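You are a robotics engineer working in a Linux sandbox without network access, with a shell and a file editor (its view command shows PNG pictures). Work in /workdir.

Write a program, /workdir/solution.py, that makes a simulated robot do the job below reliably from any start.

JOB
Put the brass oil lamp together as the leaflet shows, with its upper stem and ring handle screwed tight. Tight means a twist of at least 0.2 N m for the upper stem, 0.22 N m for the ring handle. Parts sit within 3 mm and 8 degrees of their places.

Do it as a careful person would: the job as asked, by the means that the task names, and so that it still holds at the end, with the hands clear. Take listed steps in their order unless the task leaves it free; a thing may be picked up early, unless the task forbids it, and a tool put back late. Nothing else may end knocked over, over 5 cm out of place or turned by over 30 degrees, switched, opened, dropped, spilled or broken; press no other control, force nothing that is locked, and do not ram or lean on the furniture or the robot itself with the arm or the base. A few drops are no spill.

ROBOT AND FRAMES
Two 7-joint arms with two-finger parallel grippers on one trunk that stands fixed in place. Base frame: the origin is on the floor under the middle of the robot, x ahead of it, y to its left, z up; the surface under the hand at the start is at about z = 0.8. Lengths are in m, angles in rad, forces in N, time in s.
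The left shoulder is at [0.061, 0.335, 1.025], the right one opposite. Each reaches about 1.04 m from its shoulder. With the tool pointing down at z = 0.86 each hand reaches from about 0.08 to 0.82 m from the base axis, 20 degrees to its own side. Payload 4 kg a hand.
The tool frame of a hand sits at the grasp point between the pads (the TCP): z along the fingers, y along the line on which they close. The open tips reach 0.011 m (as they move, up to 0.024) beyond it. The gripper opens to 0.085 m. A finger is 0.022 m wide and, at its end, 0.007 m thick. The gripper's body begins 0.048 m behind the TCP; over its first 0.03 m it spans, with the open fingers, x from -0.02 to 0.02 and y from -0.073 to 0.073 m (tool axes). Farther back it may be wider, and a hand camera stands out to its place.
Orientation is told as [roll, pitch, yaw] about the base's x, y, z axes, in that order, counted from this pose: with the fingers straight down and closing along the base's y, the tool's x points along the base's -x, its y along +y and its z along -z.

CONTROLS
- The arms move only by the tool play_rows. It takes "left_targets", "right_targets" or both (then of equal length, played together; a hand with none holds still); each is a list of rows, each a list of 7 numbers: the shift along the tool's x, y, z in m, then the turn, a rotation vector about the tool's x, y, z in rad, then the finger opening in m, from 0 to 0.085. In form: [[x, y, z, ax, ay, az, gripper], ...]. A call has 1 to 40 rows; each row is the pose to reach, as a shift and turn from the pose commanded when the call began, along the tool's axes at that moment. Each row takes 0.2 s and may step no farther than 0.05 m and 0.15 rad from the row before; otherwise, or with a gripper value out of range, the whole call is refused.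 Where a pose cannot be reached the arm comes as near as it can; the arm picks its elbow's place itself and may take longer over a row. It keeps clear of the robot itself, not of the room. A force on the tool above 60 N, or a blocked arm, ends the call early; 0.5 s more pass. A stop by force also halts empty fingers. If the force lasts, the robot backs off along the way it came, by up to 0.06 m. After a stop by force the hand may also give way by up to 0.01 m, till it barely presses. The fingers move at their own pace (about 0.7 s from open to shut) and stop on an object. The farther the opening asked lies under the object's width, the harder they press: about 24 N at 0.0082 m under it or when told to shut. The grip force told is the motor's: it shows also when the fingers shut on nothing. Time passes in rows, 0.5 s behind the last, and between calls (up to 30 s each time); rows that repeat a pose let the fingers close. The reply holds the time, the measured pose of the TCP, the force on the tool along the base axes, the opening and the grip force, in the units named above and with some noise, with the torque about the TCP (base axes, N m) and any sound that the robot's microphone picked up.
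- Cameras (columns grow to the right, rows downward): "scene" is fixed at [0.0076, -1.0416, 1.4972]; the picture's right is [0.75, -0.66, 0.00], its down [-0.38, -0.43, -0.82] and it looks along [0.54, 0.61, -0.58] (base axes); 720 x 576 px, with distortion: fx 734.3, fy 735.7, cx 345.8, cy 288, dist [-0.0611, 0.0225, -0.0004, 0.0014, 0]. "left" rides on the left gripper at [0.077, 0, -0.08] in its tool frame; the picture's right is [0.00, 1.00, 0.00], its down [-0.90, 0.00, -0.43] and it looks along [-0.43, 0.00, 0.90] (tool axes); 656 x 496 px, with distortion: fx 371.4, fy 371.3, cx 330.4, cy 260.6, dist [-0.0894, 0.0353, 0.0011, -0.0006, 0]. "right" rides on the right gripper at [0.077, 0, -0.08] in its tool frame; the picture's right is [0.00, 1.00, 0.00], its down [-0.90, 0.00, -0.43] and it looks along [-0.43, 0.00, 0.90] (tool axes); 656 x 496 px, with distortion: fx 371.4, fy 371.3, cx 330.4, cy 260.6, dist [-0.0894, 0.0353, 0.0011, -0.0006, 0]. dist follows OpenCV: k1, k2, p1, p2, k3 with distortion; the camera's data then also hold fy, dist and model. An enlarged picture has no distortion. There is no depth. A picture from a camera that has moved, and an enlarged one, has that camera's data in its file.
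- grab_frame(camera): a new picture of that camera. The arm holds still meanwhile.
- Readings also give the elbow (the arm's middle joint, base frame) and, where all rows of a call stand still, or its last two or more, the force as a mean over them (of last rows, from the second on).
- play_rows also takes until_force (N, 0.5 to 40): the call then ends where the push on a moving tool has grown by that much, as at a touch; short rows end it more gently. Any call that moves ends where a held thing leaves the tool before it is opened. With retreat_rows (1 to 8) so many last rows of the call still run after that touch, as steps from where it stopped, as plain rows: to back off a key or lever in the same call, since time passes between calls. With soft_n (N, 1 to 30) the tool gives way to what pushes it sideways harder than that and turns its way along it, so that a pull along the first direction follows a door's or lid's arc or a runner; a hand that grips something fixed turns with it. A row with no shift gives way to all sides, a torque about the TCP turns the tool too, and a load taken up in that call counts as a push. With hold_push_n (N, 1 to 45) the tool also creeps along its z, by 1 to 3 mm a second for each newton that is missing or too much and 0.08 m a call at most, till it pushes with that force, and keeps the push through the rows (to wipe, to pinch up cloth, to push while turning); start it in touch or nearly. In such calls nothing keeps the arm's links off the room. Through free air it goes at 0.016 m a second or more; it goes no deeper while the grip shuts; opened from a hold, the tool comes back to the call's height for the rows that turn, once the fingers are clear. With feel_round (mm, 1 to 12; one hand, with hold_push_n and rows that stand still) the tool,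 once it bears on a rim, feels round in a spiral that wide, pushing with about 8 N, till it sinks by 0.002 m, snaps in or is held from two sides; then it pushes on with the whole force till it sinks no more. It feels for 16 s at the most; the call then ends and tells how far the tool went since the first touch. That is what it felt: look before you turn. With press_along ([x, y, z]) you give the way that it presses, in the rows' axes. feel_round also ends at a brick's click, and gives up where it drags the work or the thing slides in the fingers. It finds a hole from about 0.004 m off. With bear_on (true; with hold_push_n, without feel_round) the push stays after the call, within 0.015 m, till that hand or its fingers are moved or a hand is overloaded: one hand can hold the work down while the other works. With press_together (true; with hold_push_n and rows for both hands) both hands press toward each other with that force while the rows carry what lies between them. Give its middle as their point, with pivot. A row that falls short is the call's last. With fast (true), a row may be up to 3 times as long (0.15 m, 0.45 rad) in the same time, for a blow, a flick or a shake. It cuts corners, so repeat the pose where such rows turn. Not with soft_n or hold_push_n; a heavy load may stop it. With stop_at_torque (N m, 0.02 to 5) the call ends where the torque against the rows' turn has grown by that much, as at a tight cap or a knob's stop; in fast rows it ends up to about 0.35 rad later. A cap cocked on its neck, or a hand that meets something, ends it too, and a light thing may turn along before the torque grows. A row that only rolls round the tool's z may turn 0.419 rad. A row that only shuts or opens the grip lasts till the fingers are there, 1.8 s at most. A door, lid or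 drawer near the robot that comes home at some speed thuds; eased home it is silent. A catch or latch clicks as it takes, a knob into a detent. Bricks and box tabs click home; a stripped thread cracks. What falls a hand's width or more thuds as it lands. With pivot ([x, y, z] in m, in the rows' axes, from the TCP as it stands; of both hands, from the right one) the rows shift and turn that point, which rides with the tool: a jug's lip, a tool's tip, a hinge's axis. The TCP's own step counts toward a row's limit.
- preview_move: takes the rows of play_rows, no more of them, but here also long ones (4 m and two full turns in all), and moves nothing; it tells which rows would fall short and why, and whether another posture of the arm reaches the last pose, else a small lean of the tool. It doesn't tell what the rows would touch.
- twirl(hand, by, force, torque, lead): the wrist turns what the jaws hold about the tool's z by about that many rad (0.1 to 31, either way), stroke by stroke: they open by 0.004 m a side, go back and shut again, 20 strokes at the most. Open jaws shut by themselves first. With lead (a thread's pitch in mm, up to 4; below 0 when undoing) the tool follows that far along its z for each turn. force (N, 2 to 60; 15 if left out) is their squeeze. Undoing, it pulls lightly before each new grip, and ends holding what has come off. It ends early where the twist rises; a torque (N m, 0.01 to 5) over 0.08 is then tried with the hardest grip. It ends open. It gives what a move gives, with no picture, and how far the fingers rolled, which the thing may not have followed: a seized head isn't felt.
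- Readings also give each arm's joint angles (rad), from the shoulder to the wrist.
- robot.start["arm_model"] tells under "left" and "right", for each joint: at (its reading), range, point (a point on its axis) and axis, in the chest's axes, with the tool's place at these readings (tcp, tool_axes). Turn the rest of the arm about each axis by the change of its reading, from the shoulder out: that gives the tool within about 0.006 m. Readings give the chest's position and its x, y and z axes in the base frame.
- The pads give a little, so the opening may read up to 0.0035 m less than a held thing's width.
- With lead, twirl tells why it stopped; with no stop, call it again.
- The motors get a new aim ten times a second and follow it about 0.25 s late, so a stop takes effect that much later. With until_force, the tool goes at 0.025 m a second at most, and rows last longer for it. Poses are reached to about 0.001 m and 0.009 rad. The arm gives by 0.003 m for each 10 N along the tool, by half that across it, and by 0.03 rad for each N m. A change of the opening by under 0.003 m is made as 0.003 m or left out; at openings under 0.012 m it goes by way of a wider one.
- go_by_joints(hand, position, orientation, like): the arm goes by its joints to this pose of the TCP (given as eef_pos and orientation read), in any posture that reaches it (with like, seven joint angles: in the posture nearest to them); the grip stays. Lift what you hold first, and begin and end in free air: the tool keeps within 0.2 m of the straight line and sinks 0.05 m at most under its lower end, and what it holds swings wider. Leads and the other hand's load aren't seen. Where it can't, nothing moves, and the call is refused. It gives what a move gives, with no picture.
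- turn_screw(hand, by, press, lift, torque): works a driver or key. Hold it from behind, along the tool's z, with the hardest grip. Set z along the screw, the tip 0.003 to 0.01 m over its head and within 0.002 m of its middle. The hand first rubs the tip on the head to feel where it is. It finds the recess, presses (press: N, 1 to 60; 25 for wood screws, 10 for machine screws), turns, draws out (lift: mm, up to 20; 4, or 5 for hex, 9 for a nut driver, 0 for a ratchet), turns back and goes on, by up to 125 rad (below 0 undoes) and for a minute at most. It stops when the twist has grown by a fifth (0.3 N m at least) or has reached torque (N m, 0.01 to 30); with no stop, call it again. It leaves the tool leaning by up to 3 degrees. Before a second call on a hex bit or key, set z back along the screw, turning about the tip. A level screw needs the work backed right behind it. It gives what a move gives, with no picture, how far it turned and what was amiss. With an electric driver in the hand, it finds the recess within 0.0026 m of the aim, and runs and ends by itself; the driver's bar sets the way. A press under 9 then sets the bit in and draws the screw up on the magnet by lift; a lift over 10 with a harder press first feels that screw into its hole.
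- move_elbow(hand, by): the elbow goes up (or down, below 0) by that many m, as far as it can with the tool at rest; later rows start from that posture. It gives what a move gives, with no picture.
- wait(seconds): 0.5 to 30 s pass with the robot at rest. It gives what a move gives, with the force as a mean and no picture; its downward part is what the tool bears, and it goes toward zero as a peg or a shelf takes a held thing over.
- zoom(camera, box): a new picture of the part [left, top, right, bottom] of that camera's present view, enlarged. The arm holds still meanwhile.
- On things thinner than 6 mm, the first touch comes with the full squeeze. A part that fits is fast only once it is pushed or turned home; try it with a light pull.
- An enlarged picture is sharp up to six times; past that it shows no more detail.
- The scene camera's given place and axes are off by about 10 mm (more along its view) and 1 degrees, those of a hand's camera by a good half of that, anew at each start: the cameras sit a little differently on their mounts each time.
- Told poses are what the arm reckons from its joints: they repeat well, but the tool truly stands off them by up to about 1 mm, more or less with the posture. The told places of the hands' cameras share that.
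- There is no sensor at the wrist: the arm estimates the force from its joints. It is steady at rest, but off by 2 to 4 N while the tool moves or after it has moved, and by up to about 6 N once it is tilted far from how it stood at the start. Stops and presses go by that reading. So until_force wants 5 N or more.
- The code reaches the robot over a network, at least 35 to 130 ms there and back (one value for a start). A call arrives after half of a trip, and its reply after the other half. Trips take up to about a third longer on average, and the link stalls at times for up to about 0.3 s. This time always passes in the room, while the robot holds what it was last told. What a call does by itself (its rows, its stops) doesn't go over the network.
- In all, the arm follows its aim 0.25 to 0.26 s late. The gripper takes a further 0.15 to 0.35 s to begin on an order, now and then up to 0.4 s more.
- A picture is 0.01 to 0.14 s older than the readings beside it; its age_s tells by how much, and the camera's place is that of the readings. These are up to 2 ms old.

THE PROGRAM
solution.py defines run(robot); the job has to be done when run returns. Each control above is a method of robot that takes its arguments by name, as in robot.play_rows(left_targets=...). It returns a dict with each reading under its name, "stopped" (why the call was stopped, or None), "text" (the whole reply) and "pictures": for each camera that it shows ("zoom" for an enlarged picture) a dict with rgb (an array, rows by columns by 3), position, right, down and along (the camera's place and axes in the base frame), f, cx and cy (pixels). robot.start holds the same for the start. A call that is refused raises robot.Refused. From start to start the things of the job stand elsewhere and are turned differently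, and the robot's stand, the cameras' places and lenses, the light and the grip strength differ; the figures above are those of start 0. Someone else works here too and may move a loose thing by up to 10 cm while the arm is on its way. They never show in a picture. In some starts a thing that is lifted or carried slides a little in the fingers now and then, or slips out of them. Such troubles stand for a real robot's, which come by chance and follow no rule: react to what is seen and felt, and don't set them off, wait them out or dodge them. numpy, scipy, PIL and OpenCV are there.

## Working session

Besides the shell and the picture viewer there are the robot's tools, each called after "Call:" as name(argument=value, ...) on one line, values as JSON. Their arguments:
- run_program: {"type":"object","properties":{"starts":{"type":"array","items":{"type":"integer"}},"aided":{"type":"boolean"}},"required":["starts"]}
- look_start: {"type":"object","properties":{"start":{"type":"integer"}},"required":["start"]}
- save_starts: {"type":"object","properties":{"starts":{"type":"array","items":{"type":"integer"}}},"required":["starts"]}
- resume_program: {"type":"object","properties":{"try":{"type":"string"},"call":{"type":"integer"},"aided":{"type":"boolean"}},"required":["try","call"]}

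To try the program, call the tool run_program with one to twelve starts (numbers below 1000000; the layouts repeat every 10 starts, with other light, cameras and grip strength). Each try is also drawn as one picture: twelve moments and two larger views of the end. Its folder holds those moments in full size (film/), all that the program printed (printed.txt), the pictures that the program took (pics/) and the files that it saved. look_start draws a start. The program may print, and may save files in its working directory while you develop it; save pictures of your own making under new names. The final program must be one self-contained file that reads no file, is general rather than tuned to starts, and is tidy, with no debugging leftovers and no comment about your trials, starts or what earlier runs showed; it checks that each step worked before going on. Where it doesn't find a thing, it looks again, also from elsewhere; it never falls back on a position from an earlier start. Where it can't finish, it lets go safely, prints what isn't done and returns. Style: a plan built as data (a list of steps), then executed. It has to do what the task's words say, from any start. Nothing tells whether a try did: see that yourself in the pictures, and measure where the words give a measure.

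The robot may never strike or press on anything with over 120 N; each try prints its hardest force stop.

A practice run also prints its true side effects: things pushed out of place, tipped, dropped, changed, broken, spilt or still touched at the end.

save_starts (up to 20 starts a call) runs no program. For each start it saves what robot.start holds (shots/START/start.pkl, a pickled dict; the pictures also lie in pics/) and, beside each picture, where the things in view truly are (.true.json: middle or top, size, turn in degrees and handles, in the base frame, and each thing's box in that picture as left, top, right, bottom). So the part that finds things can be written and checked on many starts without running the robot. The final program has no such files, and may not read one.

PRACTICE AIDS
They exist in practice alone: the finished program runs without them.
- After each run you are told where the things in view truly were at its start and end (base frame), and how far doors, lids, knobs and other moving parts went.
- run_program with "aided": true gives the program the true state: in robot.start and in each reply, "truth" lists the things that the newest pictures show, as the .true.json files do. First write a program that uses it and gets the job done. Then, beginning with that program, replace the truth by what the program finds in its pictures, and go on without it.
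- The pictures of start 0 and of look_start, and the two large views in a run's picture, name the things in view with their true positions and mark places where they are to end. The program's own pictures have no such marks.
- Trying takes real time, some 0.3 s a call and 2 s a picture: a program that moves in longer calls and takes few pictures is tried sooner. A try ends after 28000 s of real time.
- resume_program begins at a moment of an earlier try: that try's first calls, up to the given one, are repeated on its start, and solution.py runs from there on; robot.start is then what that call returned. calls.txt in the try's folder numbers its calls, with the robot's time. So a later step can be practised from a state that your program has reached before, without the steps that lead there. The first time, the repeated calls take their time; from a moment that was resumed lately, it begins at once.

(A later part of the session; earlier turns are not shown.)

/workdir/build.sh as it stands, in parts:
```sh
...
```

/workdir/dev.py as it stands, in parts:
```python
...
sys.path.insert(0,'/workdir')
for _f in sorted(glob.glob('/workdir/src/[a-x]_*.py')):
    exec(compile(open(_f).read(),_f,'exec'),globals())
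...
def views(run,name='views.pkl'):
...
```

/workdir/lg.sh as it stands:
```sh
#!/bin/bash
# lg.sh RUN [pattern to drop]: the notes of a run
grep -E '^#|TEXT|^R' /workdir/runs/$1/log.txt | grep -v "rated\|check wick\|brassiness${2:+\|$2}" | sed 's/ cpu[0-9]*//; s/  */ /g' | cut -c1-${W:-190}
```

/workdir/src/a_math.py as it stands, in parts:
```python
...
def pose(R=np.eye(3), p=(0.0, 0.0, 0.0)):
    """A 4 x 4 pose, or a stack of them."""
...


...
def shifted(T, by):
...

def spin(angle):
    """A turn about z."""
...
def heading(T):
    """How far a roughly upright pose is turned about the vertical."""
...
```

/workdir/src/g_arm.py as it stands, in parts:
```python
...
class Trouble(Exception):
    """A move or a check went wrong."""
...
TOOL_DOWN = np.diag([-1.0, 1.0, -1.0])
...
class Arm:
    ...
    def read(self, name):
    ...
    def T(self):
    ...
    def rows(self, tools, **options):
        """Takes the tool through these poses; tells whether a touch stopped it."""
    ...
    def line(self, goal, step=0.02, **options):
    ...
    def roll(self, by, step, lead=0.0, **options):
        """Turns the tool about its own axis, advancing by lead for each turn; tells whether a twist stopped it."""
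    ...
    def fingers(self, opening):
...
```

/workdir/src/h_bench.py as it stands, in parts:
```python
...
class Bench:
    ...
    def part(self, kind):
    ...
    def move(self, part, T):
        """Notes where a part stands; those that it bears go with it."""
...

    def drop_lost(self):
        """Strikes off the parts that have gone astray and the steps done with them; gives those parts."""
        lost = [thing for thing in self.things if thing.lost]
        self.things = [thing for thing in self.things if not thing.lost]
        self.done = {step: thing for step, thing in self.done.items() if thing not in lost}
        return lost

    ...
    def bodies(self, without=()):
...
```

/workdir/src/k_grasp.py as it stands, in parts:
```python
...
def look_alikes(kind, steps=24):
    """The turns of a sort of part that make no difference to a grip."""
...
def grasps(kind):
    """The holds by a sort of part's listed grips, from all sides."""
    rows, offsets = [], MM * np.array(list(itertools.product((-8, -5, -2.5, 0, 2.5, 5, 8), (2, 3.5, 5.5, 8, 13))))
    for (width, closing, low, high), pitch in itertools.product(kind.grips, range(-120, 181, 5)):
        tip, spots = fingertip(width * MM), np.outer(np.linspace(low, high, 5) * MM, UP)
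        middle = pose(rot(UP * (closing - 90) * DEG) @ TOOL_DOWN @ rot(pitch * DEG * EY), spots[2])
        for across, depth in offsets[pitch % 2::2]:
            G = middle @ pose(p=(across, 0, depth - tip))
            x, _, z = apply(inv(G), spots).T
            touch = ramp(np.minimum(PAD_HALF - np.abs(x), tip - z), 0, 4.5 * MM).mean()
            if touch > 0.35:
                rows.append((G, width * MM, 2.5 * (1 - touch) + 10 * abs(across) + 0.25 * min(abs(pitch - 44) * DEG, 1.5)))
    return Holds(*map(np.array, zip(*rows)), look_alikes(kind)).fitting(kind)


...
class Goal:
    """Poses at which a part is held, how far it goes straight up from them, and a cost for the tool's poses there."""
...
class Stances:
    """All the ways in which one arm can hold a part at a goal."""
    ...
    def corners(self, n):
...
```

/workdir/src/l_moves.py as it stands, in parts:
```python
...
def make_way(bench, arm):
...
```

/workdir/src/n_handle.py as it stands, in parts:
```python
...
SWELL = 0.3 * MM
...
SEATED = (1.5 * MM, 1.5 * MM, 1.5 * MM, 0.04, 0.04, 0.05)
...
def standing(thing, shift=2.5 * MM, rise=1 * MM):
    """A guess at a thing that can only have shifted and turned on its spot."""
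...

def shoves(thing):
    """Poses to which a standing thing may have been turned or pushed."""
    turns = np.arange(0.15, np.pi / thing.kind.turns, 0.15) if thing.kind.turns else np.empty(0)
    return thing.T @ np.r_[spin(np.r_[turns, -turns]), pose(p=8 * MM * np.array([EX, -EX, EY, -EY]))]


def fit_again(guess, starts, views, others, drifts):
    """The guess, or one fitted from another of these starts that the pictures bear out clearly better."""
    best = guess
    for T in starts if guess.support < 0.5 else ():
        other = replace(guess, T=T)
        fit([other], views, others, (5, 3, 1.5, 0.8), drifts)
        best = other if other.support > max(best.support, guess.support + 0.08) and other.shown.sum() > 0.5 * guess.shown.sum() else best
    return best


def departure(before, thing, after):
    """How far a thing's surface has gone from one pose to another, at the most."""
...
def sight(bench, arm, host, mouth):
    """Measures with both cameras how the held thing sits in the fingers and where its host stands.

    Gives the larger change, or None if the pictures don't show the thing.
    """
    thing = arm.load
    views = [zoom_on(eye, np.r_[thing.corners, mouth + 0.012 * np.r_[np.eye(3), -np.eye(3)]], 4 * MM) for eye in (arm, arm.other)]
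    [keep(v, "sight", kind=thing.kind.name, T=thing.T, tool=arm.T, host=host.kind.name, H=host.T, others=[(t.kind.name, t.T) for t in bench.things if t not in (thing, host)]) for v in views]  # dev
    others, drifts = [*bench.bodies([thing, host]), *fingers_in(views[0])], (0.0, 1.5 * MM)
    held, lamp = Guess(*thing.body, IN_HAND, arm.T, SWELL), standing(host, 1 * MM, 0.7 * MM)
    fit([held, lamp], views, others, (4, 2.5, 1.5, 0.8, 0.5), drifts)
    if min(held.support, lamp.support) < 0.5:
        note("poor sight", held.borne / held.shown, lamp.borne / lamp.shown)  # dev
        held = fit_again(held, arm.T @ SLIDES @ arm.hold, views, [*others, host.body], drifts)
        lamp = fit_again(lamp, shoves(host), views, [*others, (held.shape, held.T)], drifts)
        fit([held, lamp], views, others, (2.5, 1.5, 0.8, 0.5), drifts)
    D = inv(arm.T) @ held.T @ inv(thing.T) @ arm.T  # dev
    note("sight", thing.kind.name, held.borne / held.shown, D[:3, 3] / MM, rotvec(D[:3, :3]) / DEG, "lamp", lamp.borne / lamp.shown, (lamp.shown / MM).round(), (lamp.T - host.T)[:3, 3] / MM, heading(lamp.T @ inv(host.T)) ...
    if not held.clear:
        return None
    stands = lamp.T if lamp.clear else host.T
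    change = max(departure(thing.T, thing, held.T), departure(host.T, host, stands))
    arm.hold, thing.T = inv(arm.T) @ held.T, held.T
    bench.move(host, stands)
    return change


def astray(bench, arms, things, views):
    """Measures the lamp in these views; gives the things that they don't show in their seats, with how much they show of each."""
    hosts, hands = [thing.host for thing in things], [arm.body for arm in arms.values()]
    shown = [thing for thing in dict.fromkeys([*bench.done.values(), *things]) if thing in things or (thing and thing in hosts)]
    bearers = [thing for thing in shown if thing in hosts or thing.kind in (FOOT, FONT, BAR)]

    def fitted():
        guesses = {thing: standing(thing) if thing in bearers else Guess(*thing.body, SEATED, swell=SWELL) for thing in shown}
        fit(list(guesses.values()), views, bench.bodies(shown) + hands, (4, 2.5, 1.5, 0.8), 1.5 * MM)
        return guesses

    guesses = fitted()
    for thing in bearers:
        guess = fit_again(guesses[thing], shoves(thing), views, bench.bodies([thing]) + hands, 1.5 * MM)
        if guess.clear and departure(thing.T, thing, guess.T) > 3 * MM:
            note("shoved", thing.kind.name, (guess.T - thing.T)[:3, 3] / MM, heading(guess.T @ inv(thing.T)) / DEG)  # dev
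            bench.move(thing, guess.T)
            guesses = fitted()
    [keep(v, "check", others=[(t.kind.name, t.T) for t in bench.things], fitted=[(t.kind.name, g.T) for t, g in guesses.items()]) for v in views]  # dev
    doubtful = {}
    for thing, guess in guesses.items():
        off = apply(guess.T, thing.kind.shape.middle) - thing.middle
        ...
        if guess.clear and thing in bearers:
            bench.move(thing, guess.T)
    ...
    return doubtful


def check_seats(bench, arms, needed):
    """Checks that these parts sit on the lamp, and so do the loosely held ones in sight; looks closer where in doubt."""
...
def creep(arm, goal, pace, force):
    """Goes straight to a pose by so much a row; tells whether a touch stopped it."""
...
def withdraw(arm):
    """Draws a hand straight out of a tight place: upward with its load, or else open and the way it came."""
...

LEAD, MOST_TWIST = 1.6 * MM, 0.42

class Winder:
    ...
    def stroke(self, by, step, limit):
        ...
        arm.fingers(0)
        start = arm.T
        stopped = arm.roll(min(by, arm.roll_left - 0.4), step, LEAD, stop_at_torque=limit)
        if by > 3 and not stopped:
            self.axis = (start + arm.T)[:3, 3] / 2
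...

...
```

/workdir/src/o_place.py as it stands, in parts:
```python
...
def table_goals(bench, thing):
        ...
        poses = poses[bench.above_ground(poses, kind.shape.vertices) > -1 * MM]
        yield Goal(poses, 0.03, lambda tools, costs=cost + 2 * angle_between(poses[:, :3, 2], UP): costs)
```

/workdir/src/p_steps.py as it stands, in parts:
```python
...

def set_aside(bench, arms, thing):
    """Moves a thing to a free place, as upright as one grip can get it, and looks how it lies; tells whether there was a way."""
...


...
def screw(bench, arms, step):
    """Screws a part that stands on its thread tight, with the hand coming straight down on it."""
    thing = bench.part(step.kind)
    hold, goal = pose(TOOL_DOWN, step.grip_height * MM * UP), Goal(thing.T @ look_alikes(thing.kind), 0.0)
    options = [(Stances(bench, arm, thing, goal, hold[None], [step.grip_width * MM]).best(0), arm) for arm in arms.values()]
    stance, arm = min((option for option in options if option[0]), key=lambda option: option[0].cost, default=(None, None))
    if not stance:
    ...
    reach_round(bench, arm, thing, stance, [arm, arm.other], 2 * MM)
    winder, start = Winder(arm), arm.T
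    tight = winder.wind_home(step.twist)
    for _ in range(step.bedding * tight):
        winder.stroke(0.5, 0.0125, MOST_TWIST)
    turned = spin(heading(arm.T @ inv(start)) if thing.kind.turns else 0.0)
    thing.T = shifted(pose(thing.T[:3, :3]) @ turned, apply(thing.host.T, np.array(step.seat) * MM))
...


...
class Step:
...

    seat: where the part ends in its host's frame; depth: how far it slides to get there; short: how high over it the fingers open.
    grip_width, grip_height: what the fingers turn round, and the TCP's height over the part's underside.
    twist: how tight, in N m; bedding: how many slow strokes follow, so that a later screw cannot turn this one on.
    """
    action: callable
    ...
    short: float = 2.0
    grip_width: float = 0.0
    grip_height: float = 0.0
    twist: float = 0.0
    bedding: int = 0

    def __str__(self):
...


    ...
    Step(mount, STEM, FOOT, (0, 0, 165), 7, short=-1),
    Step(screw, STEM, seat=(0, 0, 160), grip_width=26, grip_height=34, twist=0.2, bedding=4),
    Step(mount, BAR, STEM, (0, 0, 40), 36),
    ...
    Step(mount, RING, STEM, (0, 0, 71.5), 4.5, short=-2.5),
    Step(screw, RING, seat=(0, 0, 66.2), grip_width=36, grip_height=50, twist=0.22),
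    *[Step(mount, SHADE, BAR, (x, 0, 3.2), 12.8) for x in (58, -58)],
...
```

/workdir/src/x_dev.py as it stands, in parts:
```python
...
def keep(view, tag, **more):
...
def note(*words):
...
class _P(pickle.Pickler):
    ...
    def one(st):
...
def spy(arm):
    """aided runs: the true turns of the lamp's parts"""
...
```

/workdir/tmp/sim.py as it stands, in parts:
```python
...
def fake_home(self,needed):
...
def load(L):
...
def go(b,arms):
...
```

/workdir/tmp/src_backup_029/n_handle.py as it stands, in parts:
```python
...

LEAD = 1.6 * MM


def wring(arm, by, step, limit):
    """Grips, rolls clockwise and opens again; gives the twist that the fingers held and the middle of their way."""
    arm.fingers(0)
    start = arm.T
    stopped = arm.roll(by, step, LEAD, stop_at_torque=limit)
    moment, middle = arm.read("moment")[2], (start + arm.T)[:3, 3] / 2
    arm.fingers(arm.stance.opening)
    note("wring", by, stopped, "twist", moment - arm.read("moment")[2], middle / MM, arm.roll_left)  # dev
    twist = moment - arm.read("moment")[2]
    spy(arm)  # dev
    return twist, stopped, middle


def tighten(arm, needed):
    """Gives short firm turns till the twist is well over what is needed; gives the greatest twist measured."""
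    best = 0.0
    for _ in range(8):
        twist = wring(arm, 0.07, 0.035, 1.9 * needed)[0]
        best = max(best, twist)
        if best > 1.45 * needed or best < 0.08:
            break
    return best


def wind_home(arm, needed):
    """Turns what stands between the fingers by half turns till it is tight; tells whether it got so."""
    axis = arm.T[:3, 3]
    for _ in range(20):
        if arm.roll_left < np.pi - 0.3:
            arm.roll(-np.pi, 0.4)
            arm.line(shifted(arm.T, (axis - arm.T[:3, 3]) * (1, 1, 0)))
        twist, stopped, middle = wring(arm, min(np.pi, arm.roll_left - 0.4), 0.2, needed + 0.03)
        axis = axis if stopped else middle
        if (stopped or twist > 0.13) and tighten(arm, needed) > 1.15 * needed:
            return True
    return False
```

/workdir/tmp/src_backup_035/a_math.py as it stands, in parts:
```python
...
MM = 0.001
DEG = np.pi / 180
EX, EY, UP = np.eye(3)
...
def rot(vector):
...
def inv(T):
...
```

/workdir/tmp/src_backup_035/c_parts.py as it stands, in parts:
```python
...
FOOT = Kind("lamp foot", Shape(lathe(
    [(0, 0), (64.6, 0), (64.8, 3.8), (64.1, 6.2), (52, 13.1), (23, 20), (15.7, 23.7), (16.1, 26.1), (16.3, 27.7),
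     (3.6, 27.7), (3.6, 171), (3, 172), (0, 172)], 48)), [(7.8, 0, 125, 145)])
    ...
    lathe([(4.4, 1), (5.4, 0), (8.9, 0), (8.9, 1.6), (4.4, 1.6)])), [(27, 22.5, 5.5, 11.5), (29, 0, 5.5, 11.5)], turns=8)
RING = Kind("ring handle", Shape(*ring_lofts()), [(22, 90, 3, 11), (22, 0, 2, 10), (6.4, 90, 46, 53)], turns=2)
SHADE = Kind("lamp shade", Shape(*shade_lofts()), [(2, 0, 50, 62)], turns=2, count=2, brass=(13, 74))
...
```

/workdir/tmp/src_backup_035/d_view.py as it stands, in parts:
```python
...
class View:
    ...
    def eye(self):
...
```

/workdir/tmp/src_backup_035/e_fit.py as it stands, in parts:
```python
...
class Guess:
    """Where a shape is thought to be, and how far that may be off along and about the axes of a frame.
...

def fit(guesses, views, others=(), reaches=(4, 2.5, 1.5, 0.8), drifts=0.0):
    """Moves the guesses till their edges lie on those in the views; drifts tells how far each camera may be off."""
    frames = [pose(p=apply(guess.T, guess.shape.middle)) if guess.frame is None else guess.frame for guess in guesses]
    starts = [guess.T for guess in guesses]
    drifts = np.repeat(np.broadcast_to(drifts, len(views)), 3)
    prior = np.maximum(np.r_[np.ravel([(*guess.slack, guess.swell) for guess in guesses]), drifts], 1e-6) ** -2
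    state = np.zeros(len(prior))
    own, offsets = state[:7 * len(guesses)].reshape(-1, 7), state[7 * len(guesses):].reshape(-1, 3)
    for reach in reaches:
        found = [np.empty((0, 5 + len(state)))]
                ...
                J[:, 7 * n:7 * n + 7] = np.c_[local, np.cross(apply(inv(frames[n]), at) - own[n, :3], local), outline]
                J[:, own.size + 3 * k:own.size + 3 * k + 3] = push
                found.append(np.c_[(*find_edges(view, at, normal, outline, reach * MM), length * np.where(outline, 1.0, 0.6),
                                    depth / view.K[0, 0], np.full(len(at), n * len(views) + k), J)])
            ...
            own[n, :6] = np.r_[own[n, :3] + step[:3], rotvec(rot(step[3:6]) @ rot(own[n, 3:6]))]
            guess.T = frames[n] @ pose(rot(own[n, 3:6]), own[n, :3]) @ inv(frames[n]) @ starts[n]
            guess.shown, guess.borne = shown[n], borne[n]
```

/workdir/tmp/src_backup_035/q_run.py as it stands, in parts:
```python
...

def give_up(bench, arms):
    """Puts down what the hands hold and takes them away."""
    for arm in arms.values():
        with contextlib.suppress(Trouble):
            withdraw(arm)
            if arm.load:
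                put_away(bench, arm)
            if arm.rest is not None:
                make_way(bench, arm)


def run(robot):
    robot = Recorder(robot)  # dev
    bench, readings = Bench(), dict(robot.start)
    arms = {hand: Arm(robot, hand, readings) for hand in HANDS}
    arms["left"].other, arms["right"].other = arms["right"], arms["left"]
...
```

```bash
cd /workdir && python3 - <<'E'
import re
def sub(path, a, b, n=1):
    s = open(path).read()
    assert s.count(a) >= 1, (path, a)
    open(path, "w").write(s.replace(a, b) if n == 0 else s.replace(a, b, n))

# 1 ring
sub("src/c_parts.py", '[(22, 90, 3, 11), (22, 0, 2, 10), (6.4, 90, 46, 53)], turns=2)', '[(22, 90, 3, 11), (22, 0, 2, 10), (6.4, 90, 46, 53), (38.5, 0, 34, 36)],\n            turns=2)')
sub("src/k_grasp.py", '''                rows.append((G, width * MM, 2.5 * (1 - touch) + 10 * abs(across) + 0.25 * min(abs(pitch - 44) * DEG, 1.5)))''',
'''                cost = 2.5 * (1 - touch) + 10 * abs(across) + 0.25 * min(abs(pitch - 44) * DEG, 1.5)
                rows.append((G, width * MM, cost + 0.6 * (high - low < 4)))''')
sub("src/o_place.py", "cost + 2 * angle_between", "cost + 3 * angle_between")

# 3 shared shift
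sub("src/e_fit.py", '''def fit(guesses, views, others=(), reaches=(4, 2.5, 1.5, 0.8), drifts=0.0):
    """Moves the guesses till their edges lie on those in the views; drifts tells how far each camera may be off."""
''', '''def fit(guesses, views, others=(), reaches=(4, 2.5, 1.5, 0.8), drifts=0.0, together=0.0):
    """Moves the guesses till their edges lie on those in the views.

    drifts tells how far each camera may be off, together how far all the guesses may have slid as one.
    """
''')
sub("src/e_fit.py", '''    drifts = np.repeat(np.broadcast_to(drifts, len(views)), 3)
    prior = np.maximum(np.r_[np.ravel([(*guess.slack, guess.swell) for guess in guesses]), drifts], 1e-6) ** -2
    state = np.zeros(len(prior))
    own, offsets = state[:7 * len(guesses)].reshape(-1, 7), state[7 * len(guesses):].reshape(-1, 3)
''', '''    drifts = np.r_[np.repeat(np.broadcast_to(drifts, len(views)), 3), together, together, 0]
    prior = np.maximum(np.r_[np.ravel([(*guess.slack, guess.swell) for guess in guesses]), drifts], 1e-6) ** -2
    state = np.zeros(len(prior))
    own, offsets = state[:7 * len(guesses)].reshape(-1, 7), state[7 * len(guesses):].reshape(-1, 3)
''')
sub("src/e_fit.py", '''                J[:, own.size + 3 * k:own.size + 3 * k + 3] = push
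''', '''                J[:, own.size + 3 * k:own.size + 3 * k + 3] = J[:, -3:] = push
''')
sub("src/e_fit.py", '''            guess.T = frames[n] @ pose(rot(own[n, 3:6]), own[n, :3]) @ inv(frames[n]) @ starts[n]
''', '''            guess.T = shifted(frames[n] @ pose(rot(own[n, 3:6]), own[n, :3]) @ inv(frames[n]) @ starts[n], offsets[-1])
''')
E
./lg.sh 031_start45 | grep -E "check|shoved|sight|SETBACK" | head -70 | cut -c1-190
```

```text
# 172 check lamp foot [0.84 0.8 ] [380. 634.] [ 0.86 1.46 -0.35] [-0. -0. -0.]
# 188 sight baluster [0.56 0.87] [-0.27 0.53 -0.44] [-0.13 -0.56 0.36] lamp [0.83 0.75] [129. 72.] [-0.49 -1.74 0.07] -0.00
# 198 check lamp foot [0.9 0.88] [262. 280.] [0.33 0.72 0.33] [ 0. -0. -0.]
# 198 check baluster [0.73 0.83] [185. 177.] [-0.52 0.19 -0.56] [-0.19 0.03 -0.18]
# 213 sight drip pan [0.84 0.53] [-0.34 0.79 0.38] [-0.66 -0.67 0.08] lamp [0.71 0.62] [ 62. 116.] [-0.43 -0.09 0.27] -0.00
# 222 check lamp foot [0.78 0.65] [116. 293.] [0.28 0.27 0.06] [0. 0. 0.]
# 222 check drip pan [0.79 0.85] [310. 397.] [0.09 0.47 0.31] [ 0.17 -0.08 -0.32]
# 236 poor sight [0.28 0.85] [0.84 0.83]
# 236 sight brass bead [0.29 0.86] [-1.18 0.26 -0.86] [-0.07 -1.08 0.17] lamp [0.81 0.82] [87. 61.] [-0.7 0.09 0.27] 0.00
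# 245 check lamp foot [0.53 0.72] [32. 89.] [0.67 0.19 0.57] [ 0. 0. -0.]
# 245 check brass bead [0.7 0.79] [112. 101.] [-0.59 -0.18 -0.48] [0.34 0.03 0.16]
# 260 sight oil font [0.67 0.62] [-1.03 1.01 0.44] [0.31 0.35 0.31] lamp [0.54 0.83] [ 25. 128.] [-0.48 0.54 0. ] 0.00
# 269 check lamp foot [0.5 0.71] [ 27. 209.] [ 0.12 -0.28 0.26] [-0. -0. -0.]
# 269 check oil font [0.67 0.66] [911. 721.] [ 0.3 -0.09 -0.63] [0. 0. 0.12]
# 284 sight wick holder [0.55 0.94] [-0.18 0.15 1.32] [-0.25 -0.9 -0. ] lamp [0.68 0.82] [237. 314.] [-0.68 0.13 -0.06] 0.13
# 293 check oil font [0.71 0.75] [163. 312.] [ 0.36 -0.08 0.11] [ 0. -0. -1.14]
# 307 sight wick holder [0.75 0.28] [0.71 0.33 0.78] [-0.39 -1.54 -0.01] lamp [0.57 0.75] [351. 466.] [-0.52 -0.32 -0.42] 0.10
# 316 check oil font [0.63 0.64] [597. 578.] [0.48 0.26 0.02] [ 0. -0. -0.7]
# 330 sight wick holder [0.48 0.91] [-0.06 0.2 1.49] [-0.42 -1.34 -0.13] lamp [0.55 0.8 ] [374. 254.] [0.33 0.05 0.26] 0.15
# 339 check oil font [0.58 0.65] [500. 627.] [ 0.04 -0.25 0.3 ] [-0. -0. 0.55]
# 352 sight wick holder [0.55 0.82] [-0.97 0.27 -0.21] [-0.26 -0.36 0.08] lamp [0.54 0.91] [349. 147.] [-0.5 0.13 -0.1 ] -0.03
# 361 check oil font [0.55 0.61] [812. 609.] [ 0.18 0.13 -0.07] [-0. -0. -0.13]
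# 377 sight font lid [0.68 0.76] [-0.24 -0.07 0.44] [-0.04 0.21 -0.01] lamp [0.56 0.71] [24. 79.] [ 0.15 -0.14 -0.41] -0.00
# 386 check lamp foot [0.84 0.78] [148. 55.] [-0.37 -0.56 0.3 ] [-0. 0. 0.]
# 386 check oil font [0.57 0.61] [372. 428.] [ 0.58 0.86 -0.35] [-0. -0. -0.]
# 386 check font lid [0.75 0.61] [248. 199.] [ 0.29 0.37 -0.67] [-0.37 -0.55 0.25]
# 405 sight upper stem [0.57 0.76] [0.57 0.33 1.33] [-0.56 -0.73 0.28] lamp [ nan 0.67] [ 0. 36.] [ 0.3 -0.11 0.2 ] 0.00
# 413 check lamp foot [nan nan] [0. 0.] [0. 0. 0.] [0. 0. 0.]
# 413 check oil font [0.61 0.58] [494. 22.] [ 0.18 -1.44 0.28] [-0. 0. -0.35]
# 413 check upper stem [0.71 0.75] [293. 278.] [ 0.45 -0.05 -0.62] [0.08 0.33 1.27]
# 596 SETBACK screw the upper stem the upper stem does not get tight
# 849 shoved oil font [0.38 0.89 0.56] -12.64
# 849 check lamp foot [0.92 nan] [148. 0.] [-0.23 -0.46 -0.53] [-0. -0. -0.]
# 849 check oil font [0.52 0.57] [440. 405.] [0.27 0.42 0.76] [0. 0. 0.31]
# 849 check upper stem [0.63 0.76] [228. 294.] [1.01 0.6 0.23] [-0.15 0.08 0.13]
# 868 sight shade bar [0.77 0.64] [-0.99 -0.17 1.28] [ 0.28 0.14 -0.12] lamp [0.68 0.7 ] [157. 259.] [-0.15 0.79 -1.08] 0.00
# 877 check oil font [0.56 0.62] [497. 382.] [-0.33 -0.01 -0.52] [ 0. -0. -0.22]
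# 877 check upper stem [0.66 0.65] [244. 111.] [ 1.11 -0.45 0.76] [-0. 0. 0.]
# 877 check shade bar [0.66 0.74] [460. 488.] [-0.2 0.05 0.28] [-0. 0. 0.24]
# 893 sight fluted collar [0.78 0.78] [-0.44 0.02 0. ] [0.07 0.11 0.01] lamp [0.43 0.87] [110. 54.] [-0.87 -0.13 0.36] 0.00
# 902 check oil font [0.6 0.6] [491. 373.] [-0.16 -0.11 0.11] [ 0. 0. -0.06]
# 902 check upper stem [0.61 0.66] [223. 52.] [ 0.34 0.16 -0.11] [ 0. -0. 0.]
# 902 check shade bar [0.64 0.77] [439. 431.] [0.07 0.14 0.09] [-0. 0. -0.05]
# 902 check fluted collar [0.66 0.7 ] [124. 154.] [-0.03 -0.53 0.23] [ 0.18 -0.32 -0.61]
# 917 sight ring handle [0.59 0.85] [0.93 0.15 0.21] [ 0.24 -0.2 0.33] lamp [0.77 0.77] [43. 32.] [-0.2 -0.51 0.12] -0.00
# 926 check oil font [0.6 0.66] [498. 261.] [-0.32 -0.26 0.57] [-0. -0. 0.12]
# 926 check upper stem [0.61 nan] [195. 0.] [0.02 0.07 0.07] [ 0. 0. -0.]
# 926 check shade bar [0.67 0.73] [425. 350.] [ 0.59 0.04 -0.16] [-0. 0. 0.06]
# 926 check ring handle [0.75 0.69] [242. 162.] [ 0.54 0.05 -0.15] [-1.14 0.61 -0.36]
# 986 check oil font [0.55 0.6 ] [304. 403.] [0.5 0.15 0.28] [-0. -0. -0.04]
# 986 check upper stem [0.69 0.77] [30. 94.] [0.67 0.64 0.2 ] [-0. -0. -0.]
# 986 check shade bar [0.66 0.67] [352. 217.] [-0.7 0.56 -0.81] [-0. 0. -1.43]
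# 986 check ring handle [0.45 0.76] [150. 177.] [-0.64 -0.45 -0.85] [-0.67 -0.07 1.1 ]
# 1003 sight lamp shade [0.66 0.73] [-0.8 0.08 1.65] [-0.86 -0.17 0.3 ] lamp [0.67 0.75] [268. 287.] [-1.36 0.78 0.21] 0.25
# 1012 check oil font [0.57 0.66] [512. 175.] [-0.69 0.69 0.32] [-0. -0. -0.41]
# 1012 check upper stem [0.7 0.68] [190. 94.] [-0.47 -0.09 -0.07] [ 0. -0. 0.]
# 1012 check shade bar [0.73 0.68] [391. 344.] [ 1.51 -1.41 0.61] [-0. 0. 0.2]
# 1012 check lamp shade [0.78 0.65] [187. 148.] [-0.16 0.31 -0.09] [-1.24 -0.37 -1.08]
# 1032 poor sight [0.7 0.82] [0.49 nan]
# 1032 sight lamp shade [0.72 0.82] [0.4 0.03 0.63] [-0.35 0.44 0.45] lamp [0.49 nan] [218. 0.] [0.28 0.12 0.01] 0.85
# 1041 check oil font [0.52 0.61] [191. 397.] [ 0.11 -0.52 0.11] [-0. 0. 0.5]
# 1041 check upper stem [0.58 0.8 ] [89. 56.] [0.13 0.17 0.08] [0. 0. 0.]
# 1041 check shade bar [0.61 0.72] [276. 98.] [-0.31 -0.29 0.09] [ 0. 0. -1.4]
# 1041 check lamp shade [0.82 0.71] [178. 193.] [ 0.04 0.06 -0.65] [-0.67 -0.22 0.27]
# 1041 check lamp shade [0.51 0.92] [162. 153.] [-1.18 0.28 -0.92] [-0.89 0.32 1.59]
# 1046 check oil font [0.58 0.57] [494. 394.] [ 0.11 -0.16 0.25] [-0. -0. -0.48]
# 1046 check upper stem [0.74 0.86] [190. 56.] [-0. -0.78 0.4 ] [-0. 0. 0.]
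# 1046 check shade bar [0.71 0.6 ] [381. 98.] [-0.31 0.8 0.11] [-0. -0. 0.74]
# 1046 check ring handle [0.82 0.62] [228. 79.] [-0.09 0.61 -0.13] [-1.02 -0.02 2.04]
# 1046 check lamp shade [0.71 0.79] [185. 192.] [ 0.1 0.25 -0.44] [-0.5 -0.7 -2.51]
```

```bash
cd /workdir && for s in 40 43 45; do echo == $s; ./lg.sh 031_start$s | grep -E "wring|screw|gripped" | awk '/gripped/{g=$0; next} /screw/{print g} {print}' | head -24 | cut -c1-120; done; ./lg.sh 031_start45 | grep -E "wring" | tail -18 | cut -c1-120
```

```text
== 40
# 493 gripped 25.10 26.20 34.9
# 515 screw right 0.16 [ 0.24 0.64 -0.45 1.01 0.26 1.54 0.17]
# 528 wring 3.14 True twist -0.03 [ 555.65 -91.25 1000.5 ] 2.59
# 531 wring 0.07 False twist 0.02 [ 555.65 -91.25 1000.5 ] 2.53
# 536 wring 3.14 False twist 0.02 [ 554.85 -89.45 1000.6 ] 2.42
# 541 wring 3.14 False twist 0.12 [555.6 -89.2 999.65] 2.42
# 546 wring 3.14 True twist -0.04 [555.6 -89.2 999.65] 4.70
# 549 wring 0.07 False twist 0.02 [555.6 -89.2 999.65] 4.64
# 552 wring 3.14 False twist 0.15 [555.6 -89.35 999.2 ] 1.80
# 555 wring 0.07 False twist 0.00 [555.6 -89.35 999.2 ] 1.74
# 560 wring 3.14 False twist -0.04 [555.45 -89.35 997.85] 1.65
# 565 wring 3.14 False twist -0.03 [555.65 -89.4 997.05] 1.64
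# 570 wring 3.14 False twist -0.02 [555.65 -89.3 996.35] 1.61
# 575 wring 3.14 False twist -0.02 [555.6 -89.3 995.25] 1.59
# 580 wring 3.14 True twist -0.24 [555.6 -89.3 995.25] 2.48
# 583 wring 0.07 True twist 0.04 [555.6 -89.3 995.25] 2.43
# 588 wring 3.14 True twist -0.20 [555.6 -89.3 995.25] 5.33
# 591 wring 0.07 True twist 0.14 [555.6 -89.3 995.25] 5.28
# 594 wring 0.07 True twist 0.02 [555.6 -89.3 995.25] 5.27
# 597 wring 0.07 True twist 0.04 [555.6 -89.3 995.25] 5.24
# 600 wring 0.07 True twist 0.04 [555.6 -89.3 995.25] 5.23
# 603 wring 0.07 True twist 0.06 [555.6 -89.3 995.25] 5.22
# 606 wring 0.07 True twist 0.06 [555.6 -89.3 995.25] 5.21
# 609 wring 0.07 False twist 0.35 [555.6 -89.3 995.25] 5.14
== 43
# 393 gripped 26.40 26.20 39.6
# 408 screw right 0.21 [ 0.38 0.8 -0.38 0.69 0.27 1.68 0.17]
# 421 wring 3.14 False twist 0.08 [596.16 -37.73 999.27] 0.60
# 426 wring 3.14 True twist 0.07 [596.16 -37.73 999.27] 2.05
# 429 wring 0.07 False twist 0.02 [596.16 -37.73 999.27] 1.99
# 434 wring 3.14 True twist -0.01 [596.16 -37.73 999.27] 3.86
# 437 wring 0.07 False twist 0.00 [596.16 -37.73 999.27] 3.80
# 440 wring 3.14 False twist 0.16 [596.16 -38.03 998.12] 0.85
# 443 wring 0.07 False twist 0.02 [596.16 -38.03 998.12] 0.79
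# 448 wring 3.14 False twist 0.01 [596.01 -37.98 997.07] 0.78
# 453 wring 3.14 False twist -0.05 [596.06 -38.13 996.77] 0.76
# 458 wring 3.14 False twist 0.19 [596.11 -37.98 996.07] 0.75
# 461 wring 0.07 False twist 0.02 [596.11 -37.98 996.07] 0.69
# 466 wring 3.14 False twist 0.01 [595.91 -38.03 995.17] 0.66
# 471 wring 3.14 True twist -0.03 [595.91 -38.03 995.17] 1.83
# 474 wring 0.07 False twist 0.04 [595.91 -38.03 995.17] 1.77
# 479 wring 3.14 True twist -0.31 [595.91 -38.03 995.17] 2.50
# 482 wring 0.07 True twist -0.22 [595.91 -38.03 995.17] 2.49
# 487 wring 3.14 True twist -0.22 [595.91 -38.03 995.17] 5.47
# 490 wring 0.07 True twist -0.01 [595.91 -38.03 995.17] 5.44
# 493 wring 3.14 True twist -0.45 [595.91 -38.03 995.17] 5.42
# 496 wring 0.07 True twist 0.02 [595.91 -38.03 995.17] 5.39
# 499 wring 3.14 True twist 0.02 [595.91 -38.03 995.17] 5.37
# 502 wring 0.07 True twist 0.06 [595.91 -38.03 995.17] 5.36
== 45
# 397 gripped 7.60 7.60 40.9
# 413 screw left 0.21 [ 0.24 0.76 -0.4 0.79 0.27 1.64 -0.26]
# 427 wring 3.14 False twist -0.04 [608.79 105.56 999.79] 0.62
# 432 wring 3.14 False twist -0.02 [609.34 105.11 999.04] 0.60
# 437 wring 3.14 False twist -0.03 [609.39 105.16 998.04] 0.62
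# 442 wring 3.14 True twist -0.02 [609.39 105.16 998.04] 1.80
# 445 wring 0.07 False twist 0.02 [609.39 105.16 998.04] 1.74
# 450 wring 3.14 False twist 0.07 [609.39 105.11 997.04] 1.73
# 455 wring 3.14 False twist 0.01 [609.49 105.16 996.54] 1.71
# 460 wring 3.14 False twist -0.02 [609.59 105.06 995.74] 1.69
# 465 wring 3.14 True twist -0.01 [609.59 105.06 995.74] 3.40
# 468 wring 0.07 False twist 0.01 [609.59 105.06 995.74] 3.34
# 471 wring 3.14 False twist -0.02 [609.39 105.06 994.84] 0.60
# 476 wring 3.14 True twist -0.09 [609.39 105.06 994.84] 2.79
# 479 wring 0.07 False twist 0.08 [609.39 105.06 994.84] 2.72
# 484 wring 3.14 True twist -0.47 [609.39 105.06 994.84] 5.22
# 487 wring 0.07 True twist -0.03 [609.39 105.06 994.84] 5.16
# 490 wring 3.14 True twist -0.05 [609.39 105.06 994.84] 5.14
# 493 wring 0.07 True twist 0.00 [609.39 105.06 994.84] 5.13
# 496 wring 3.14 True twist 0.01 [609.39 105.06 994.84] 5.12
# 499 wring 0.07 True twist 0.07 [609.39 105.06 994.84] 5.11
# 502 wring 3.14 True twist 0.07 [609.39 105.06 994.84] 5.10
# 505 wring 0.07 True twist 0.09 [609.39 105.06 994.84] 5.09
# 508 wring 0.07 True twist 0.07 [609.39 105.06 994.84] 5.08
# 826 wring 0.07 True twist -0.11 [607.89 104.76 994.19] 2.81
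# 831 wring 3.14 True twist -0.08 [607.89 104.76 994.19] 5.52
# 834 wring 0.07 False twist 0.32 [607.89 104.76 994.19] 5.46
# 837 wring 0.50 True twist -0.10 [607.89 104.76 994.19] 5.18
# 840 wring 0.50 True twist 0.02 [607.89 104.76 994.19] 5.17
# 843 wring 0.50 True twist -0.19 [607.89 104.76 994.19] 5.16
# 846 wring 0.50 True twist -0.16 [607.89 104.76 994.19] 5.16
# 939 wring 3.14 False twist 0.06 [ 609.54 105.76 1082.04] 1.49
# 944 wring 3.14 False twist 0.04 [ 609.34 105.66 1080.99] 1.34
# 949 wring 3.14 False twist 0.08 [ 609.59 105.71 1080.69] 1.34
# 954 wring 3.14 False twist 0.02 [ 609.49 105.76 1079.54] 1.33
# 959 wring 3.14 False twist -0.04 [ 609.44 105.66 1079.09] 1.33
# 964 wring 3.14 False twist 0.05 [ 609.59 105.51 1078.09] 1.31
# 969 wring 3.14 False twist 0.00 [ 609.49 105.66 1076.84] 1.29
# 974 wring 3.14 False twist 0.17 [ 609.44 105.71 1076.19] 1.29
# 977 wring 0.07 False twist 0.24 [ 609.44 105.71 1076.19] 1.22
# 980 wring 0.07 False twist 0.31 [ 609.44 105.71 1076.19] 1.16
# 983 wring 0.07 False twist 0.34 [ 609.44 105.71 1076.19] 1.08
```

```bash
cd /workdir && cat > tmp/ed.py <<'E'
def sub(path, a, b):
    path = "/workdir/src/" + path + ".py"
    s = open(path).read()
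    assert s.count(a) == 1, (path, s.count(a), a)
    open(path, "w").write(s.replace(a, b))
def cut(path, first, upto, new):
    """replace from the text `first` up to (not including) `upto` (None = the end)"""
    path = "/workdir/src/" + path + ".py"
    s = open(path).read()
    assert s.count(first) == 1, (path, s.count(first), first)
    i = s.index(first); j = len(s) if upto is None else s.index(upto, i + 1)
    open(path, "w").write(s[:i] + new + s[j:])
E
python3 - <<'E'
from tmp.ed import *
sub("e_fit", '''    """Moves the guesses till their edges lie on those in the views.

    drifts tells how far each camera may be off, together how far all the guesses may have slid as one.
''', '''    """Moves the guesses till their edges lie on those in the views; gives how far they have slid as one.

    drifts tells how far each camera may be off, together how far that slide may be.
''')
sub("e_fit", '''            guess.shown, guess.borne = shown[n], borne[n]
''', '''            guess.shown, guess.borne = shown[n], borne[n]
    return offsets[-1]
''')
sub("h_bench", '''    def drop_lost(self):''', '''    def slide_lamp(self, by):
        foot = self.part(FOOT)
        self.move(foot, shifted(foot.T, by * (1, 1, 0)))

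    def drop_lost(self):''')
cut("n_handle", "def shoves(thing):", "def fit_again", '''def twists(thing):
    """Poses to which a standing thing may have been turned."""
    turns = np.arange(0.15, np.pi / thing.kind.turns, 0.15) if thing.kind.turns else ()
    return [thing.T @ spin(side * turn) for turn in turns for side in (1, -1)]


''')
sub("n_handle", "lamp = fit_again(lamp, shoves(host), views", "lamp = fit_again(lamp, twists(host), views")
sub("n_handle", '''    if not held.clear:
        return None
    stands = lamp.T if lamp.clear else host.T
    change = max(departure(thing.T, thing, held.T), departure(host.T, host, stands))
    arm.hold, thing.T = inv(arm.T) @ held.T, held.T
    bench.move(host, stands)
''', '''    if lamp.shown.sum() > 30 * MM and lamp.support < 0.3:
        check_seats(bench, {eye.hand: eye for eye in (arm, arm.other)}, [host])
        raise Trouble(f"the {host.kind.name} is not where it was")
    if not held.clear:
        return None
    stands = lamp.T if lamp.clear else host.T
    change = max(departure(thing.T, thing, held.T), departure(host.T, host, stands))
    arm.hold, thing.T = inv(arm.T) @ held.T, held.T
    bench.slide_lamp((stands - host.T)[:3, 3])
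    bench.move(host, stands)
''')
cut("n_handle", "    def fitted():", "    [keep(v, \"check\"", '''    def fitted():
        guesses = {thing: standing(thing, 0.4 * MM) if thing in bearers else Guess(*thing.body, SEATED, swell=SWELL) for thing in shown}
        slid = fit(list(guesses.values()), views, bench.bodies(shown) + hands, (4, 2.5, 1.5, 0.8), 1.5 * MM, 2.5 * MM)
        note("slid", slid / MM)  # dev
        bench.slide_lamp(slid * any(guesses[thing].clear for thing in bearers))
        return guesses

    guesses = fitted()
    for thing in bearers:
        guess = fit_again(guesses[thing], twists(thing), views, bench.bodies([thing]) + hands, 1.5 * MM)
        if guess.clear and departure(thing.T, thing, guess.T) > 3 * MM:
            note("shoved", thing.kind.name, (guess.T - thing.T)[:3, 3] / MM, heading(guess.T @ inv(thing.T)) / DEG)  # dev
            bench.move(thing, guess.T)
            guesses = fitted()
''')
cut("n_handle", "LEAD, MOST_TWIST = ", None, '''LEAD = 1.6 * MM


@dataclass
class Thread:
    """How a part is screwed. Lengths are in mm, twists in N m.

    width: what the pads hold; span: what the open fingers turn round; height: the TCP's over the part's underside.
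    bedding: how many slow strokes follow the tightening, so that a later screw cannot turn this one on.
    """
    width: float
    span: float
    height: float
    least_twist: float
    most_twist: float
    bedding: int = 0


class Winder:
    """A hand that stands over a threaded part with its open fingers round it."""

    def __init__(self, arm, thread):
        self.arm, self.thread, self.axis = arm, thread, arm.T[:3, 3]
        self.light_grip = (thread.width - 3) * MM

    def stroke(self, grip, by, pace, limit):
        """Grips, rolls clockwise and opens again; gives the twist that the fingers held and whether it stopped them."""
        arm = self.arm
        if arm.roll_left < min(by + 0.4, np.pi - 0.3):
            arm.roll(-np.pi, 0.4)
            arm.line(pose(arm.T[:3, :3], self.axis))
        arm.fingers(grip)
        if abs(arm.gap - self.thread.width * MM) > 4.5 * MM:
            raise Trouble("the fingers have lost the part that they turn")
        start = arm.T
        stopped = arm.roll(min(by, arm.roll_left - 0.4), pace, LEAD, stop_at_torque=limit)
        if by > 3 and not stopped:
            self.axis = (start + arm.T)[:3, 3] / 2
        moment = arm.read("moment")[2]
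        gap, force = arm.gap, arm.read("finger_force")  # dev
        arm.fingers(arm.stance.opening)
        twist = moment - arm.read("moment")[2]
        note("wring", by, stopped, "twist", twist, self.axis / MM, arm.roll_left, gap / MM, force)  # dev
        spy(arm)  # dev
        return twist, stopped

    def tighten(self):
        """Gives short firm turns till the twist is well over what is needed; tells whether it got so."""
        best, needed = 0.0, self.thread.least_twist
        for _ in range(10):
            twist, stopped = self.stroke(0.0, 0.07, 0.005, self.thread.most_twist)
            best = max(best, twist)
            if stopped or best > 1.5 * needed:
                return True
            if best < 0.08:
                break
        return best > 1.15 * needed

    def wind_home(self):
        """Turns the part by gentle half turns till it seats, then tightens it; tells whether it got tight."""
        for count in range(20):
            twist, stopped = self.stroke(self.light_grip, np.pi, 0.08, self.thread.least_twist + 0.03)
            if (stopped or twist > 0.13 or count > 7) and self.tighten():
                for _ in range(self.thread.bedding):
                    self.stroke(0.0, 0.5, 0.0125, self.thread.most_twist)
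                return True
        return False
''')
sub("p_steps", '''    thing = bench.part(step.kind)
    hold, goal = pose(TOOL_DOWN, step.grip_height * MM * UP), Goal(thing.T @ look_alikes(thing.kind), 0.0)
    options = [(Stances(bench, arm, thing, goal, hold[None], [step.grip_width * MM]).best(0), arm) for arm in arms.values()]
''', '''    thing, thread = bench.part(step.kind), step.thread
    hold, goal = pose(TOOL_DOWN, thread.height * MM * UP), Goal(thing.T @ look_alikes(thing.kind), 0.0)
    options = [(Stances(bench, arm, thing, goal, hold[None], [thread.span * MM]).best(0), arm) for arm in arms.values()]
''')
sub("p_steps", '''    winder, start = Winder(arm), arm.T
    tight = winder.wind_home(step.twist)
    for _ in range(step.bedding * tight):
        winder.stroke(0.5, 0.0125, MOST_TWIST)
''', '''    start = arm.T
    tight = Winder(arm, thread).wind_home()
''')
sub("p_steps", '''    grip_width, grip_height: what the fingers turn round, and the TCP's height over the part's underside.
    twist: how tight, in N m; bedding: how many slow strokes follow, so that a later screw cannot turn this one on.
''', '')
sub("p_steps", '''    grip_width: float = 0.0
    grip_height: float = 0.0
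    twist: float = 0.0
    bedding: int = 0
''', '''    thread: Thread = None
''')
sub("p_steps", "grip_width=26, grip_height=34, twist=0.2, bedding=4)", "thread=Thread(26, 26, 34, least_twist=0.2, most_twist=0.42, bedding=4))")
sub("p_steps", "grip_width=36, grip_height=50, twist=0.22)", "thread=Thread(6.4, 36, 50, least_twist=0.22, most_twist=0.36))")
cut("q_run", "def give_up", "def run", '''def give_up(bench, arms):
    """Puts down what the hands hold and takes them away."""
    for arm in arms.values():
        with contextlib.suppress(Trouble):
            withdraw(arm)
        for unload in (put_away, put_straight_down):
            with contextlib.suppress(Trouble):
                if arm.load:
                    unload(bench, arm)
        with contextlib.suppress(Trouble):
            if arm.rest is not None:
                make_way(bench, arm)


''')
sub("p_steps", '''def set_aside(bench, arms, thing):''', '''def put_straight_down(bench, arm):
    """Lowers what an arm holds till it touches something, and lets go."""
    start = arm.T
    creep(arm, shifted(start, (bench.table - arm.load.corners[:, 2].min()) * UP), 3 * MM, 7)
    arm.load = None
    arm.fingers(arm.gap + 10 * MM)
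    arm.line(shifted(arm.T, (start - arm.T)[:3, 3]))


def set_aside(bench, arms, thing):''')
E
grep -n "shoves\|MOST_TWIST\|grip_height\|\.twist" src/*.py tmp/sim.py tmp/fake.py tmp/one.py; cat tmp/all.sh; cat tmp/sim.py
```

```text
#!/bin/bash
cd /workdir; export OMP_NUM_THREADS=1 OPENBLAS_NUM_THREADS=1
(python3 -m tmp.sim ${1:-01234} $3 > tmp/a.txt 2>&1 & python3 -m tmp.sim ${2:-56789} $3 > tmp/b.txt 2>&1; wait); cat tmp/a.txt tmp/b.txt
"""planner-only run of the whole plan with perfect sight"""
from dev import *
import dev
from tmp.fake import FakeRobot
class Sim(FakeRobot):
    width=0.0
    def play_rows(self,**k):
        h='left' if 'left_targets' in k else 'right'
        r=super().play_rows(**k)
        r[h+'_finger_gap']=max(r[h+'_finger_gap'],self.width if r[h+'_finger_gap']<1e-6 else 0)
        r[h+'_finger_force']=30;r[h+'_moment']=np.zeros(3);r[h+'_force']=np.zeros(3)
        return r
def fake_fit(guesses,*a,**k):
    for g in guesses: g.shown=g.borne=np.array([0.1])
def fake_home(self,needed):
    for _ in range(2): self.stroke(np.pi,0.2,0.3)
    return True
real_pick=dev.pick
def fake_pick(bench,transfer):
    transfer.arm.robot.width=transfer.width
    return real_pick(bench,transfer)
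dev.fit=fake_fit;dev.pick=fake_pick;dev.zoom_on=lambda *a,**k:None;dev.fingers_in=lambda v:[];dev.sight=lambda *a:0.0
dev.check_seats=lambda *a:None;dev.checkpoint=lambda *a:None;dev.spy=lambda a:None;dev.Winder.wind_home=fake_home
dev.find_again=lambda *a:None;dev.Arm.zoom=lambda *a:None
LOG=[]
def lognote(*w):
    if w[0] in ('plan','SETBACK','screw','spot','aside'): LOG.append(' '.join(map(dev._fmt,w)))
dev.note=lognote
def load(L):
    b,arms=restore('tmp/benches/state_0000_%d.pkl'%L,None)
    if b.missing:
        for t in truth(L):
            if KIND[t['name']] in b.missing:
                b.add(truth_thing(t));b.clutter=b.clutter[cKDTree(apply(b.things[-1].T,b.things[-1].kind.shape.cloud(.004))).query(b.clutter)[0]>.025]
    return ready(b,arms)
def ready(b,arms):
    for k,v in Bench().__dict__.items(): b.__dict__.setdefault(k,v)
    for a in arms.values(): a.offset=np.zeros(3)
    sim=Sim(arms)
    b.clutter=b.clutter[b.clutter[:,0]>np.polyval(b.edge,b.clutter[:,1])]
    for a in arms.values(): a.readings.update(sim.put(a,a.q))
    return b,arms
def go(b,arms):
    LOG.clear();t=time.process_time()
    try:
        with contextlib.redirect_stdout(None): dev.carry_out(b,arms)
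        res='ok'
    except Trouble as e: res='FAIL %s: %s'%(dev.next_step(b),e)
    return res,time.process_time()-t
if __name__=='__main__':
    dev.checkpoint=lambda name,st: dev._P(open("tmp/benches/state_0000_%d%s.pkl"%(L,name),"wb")).dump(st)
    dev.Recorder=Sim;Sim.count=0
    for L in map(int,sys.argv[1]):
        b,arms=load(L);res,t=go(b,arms)
        plans=[l for l in LOG if l.startswith('plan')]
        print(L,res,'cpu %.0f'%t,'calls',arms['left'].robot.n,'plans',len(plans),'setbacks',sum(l.startswith('SETB') for l in LOG),flush=True)
        if sys.argv[2:]: print('\n'.join('   '+l for l in LOG if sys.argv[2] in l))
```

```bash
cd /workdir && python3 - <<'E'
s=open('tmp/sim.py').read()
s=s.replace('''def fake_home(self,needed):
    for _ in range(2): self.stroke(np.pi,0.2,0.3)
''','''def fake_home(self):
    self.arm.robot.width=self.thread.width*MM
    for _ in range(2): self.stroke(0.0,np.pi,0.08,0.3)
''').replace("g.shown=g.borne=np.array([0.1])\n","g.shown=g.borne=np.array([0.1])\n    return np.zeros(3)\n")
open('tmp/sim.py','w').write(s)
E
time tmp/all.sh 01234 56789 ring 2>&1 | cut -c1-200
```

```text
0 ok cpu 72 calls 358 plans 17 setbacks 0
   plan ring handle 2 1 right 3.44 w38 | tilt 4 az -101 camz -0.06 open 56 c 1.33 | tilt 105 az 90 camz -0.97 open 56 c 0.98
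1 ok cpu 54 calls 342 plans 16 setbacks 0
   plan ring handle 2 1 right 3.50 w38 | tilt 17 az 52 camz -0.29 open 56 c 2.16 | tilt 85 az 75 camz 1.00 open 56 c 0.30
2 ok cpu 61 calls 381 plans 20 setbacks 0
   plan ring handle 2 1 right 4.58 w38 | tilt 1 az 94 camz -0.02 open 44 c 2.73 | tilt 100 az 60 camz 0.98 open 56 c 0.71
3 ok cpu 82 calls 362 plans 19 setbacks 0
   plan ring handle 2 1 right 4.28 w38 | tilt 4 az 58 camz 0.06 open 56 c 1.55 | tilt 100 az 75 camz -0.98 open 56 c 0.99
4 ok cpu 65 calls 339 plans 16 setbacks 0
   plan ring handle 2 1 right 2.82 w38 | tilt 21 az -47 camz -0.36 open 56 c 1.02 | tilt 80 az 60 camz 0.98 open 56 c 0.29
5 ok cpu 87 calls 329 plans 16 setbacks 0
   plan ring handle 2 1 right 0.27 w6 | tilt 40 az 90 camz 0.64 open 24 c 0.23 | tilt 40 az 60 camz 0.64 open 24 c 0.02
6 ok cpu 66 calls 347 plans 16 setbacks 0
   plan ring handle 2 1 right 2.43 w38 | tilt 17 az -2 camz -0.29 open 56 c 1.18 | tilt 85 az 75 camz 1.00 open 56 c 0.24
7 ok cpu 70 calls 354 plans 19 setbacks 0
   plan ring handle 2 1 None
   plan ring handle 2 4 right 7.43 w22 | tilt 30 az 65 camz -0.06 open 40 c 0.87 | tilt 14 az 42 camz 0.24 open 40 c 5.73
   plan ring handle 1 4 right 7.43 w22 | tilt 30 az 65 camz -0.06 open 40 c 0.87 | tilt 14 az 42 camz 0.24 open 40 c 5.73
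   plan ring handle 2 1 right 2.87 w38 | tilt 16 az -130 camz -0.28 open 56 c 0.73 | tilt 85 az 75 camz 1.00 open 56 c 0.24
8 ok cpu 71 calls 346 plans 16 setbacks 0
   plan ring handle 2 1 right 3.22 w38 | tilt 6 az 15 camz -0.11 open 56 c 1.78 | tilt 95 az 60 camz 1.00 open 56 c 0.36
9 ok cpu 62 calls 363 plans 19 setbacks 0
   plan ring handle 2 1 right 3.45 w38 | tilt 6 az -96 camz -0.11 open 56 c 1.76 | tilt 95 az 60 camz 1.00 open 56 c 0.64
real	6m0.554s
user	11m31.038s
sys	0m0.896s
```

```bash
cd /workdir && ./build.sh dev
rm -rf tmp/src_backup_036; cp -r src tmp/src_backup_036; df -h /workdir | tail -1
```

```text
2631 solution.py
/dev/vda        252G  6.9G   75G   9% /
```

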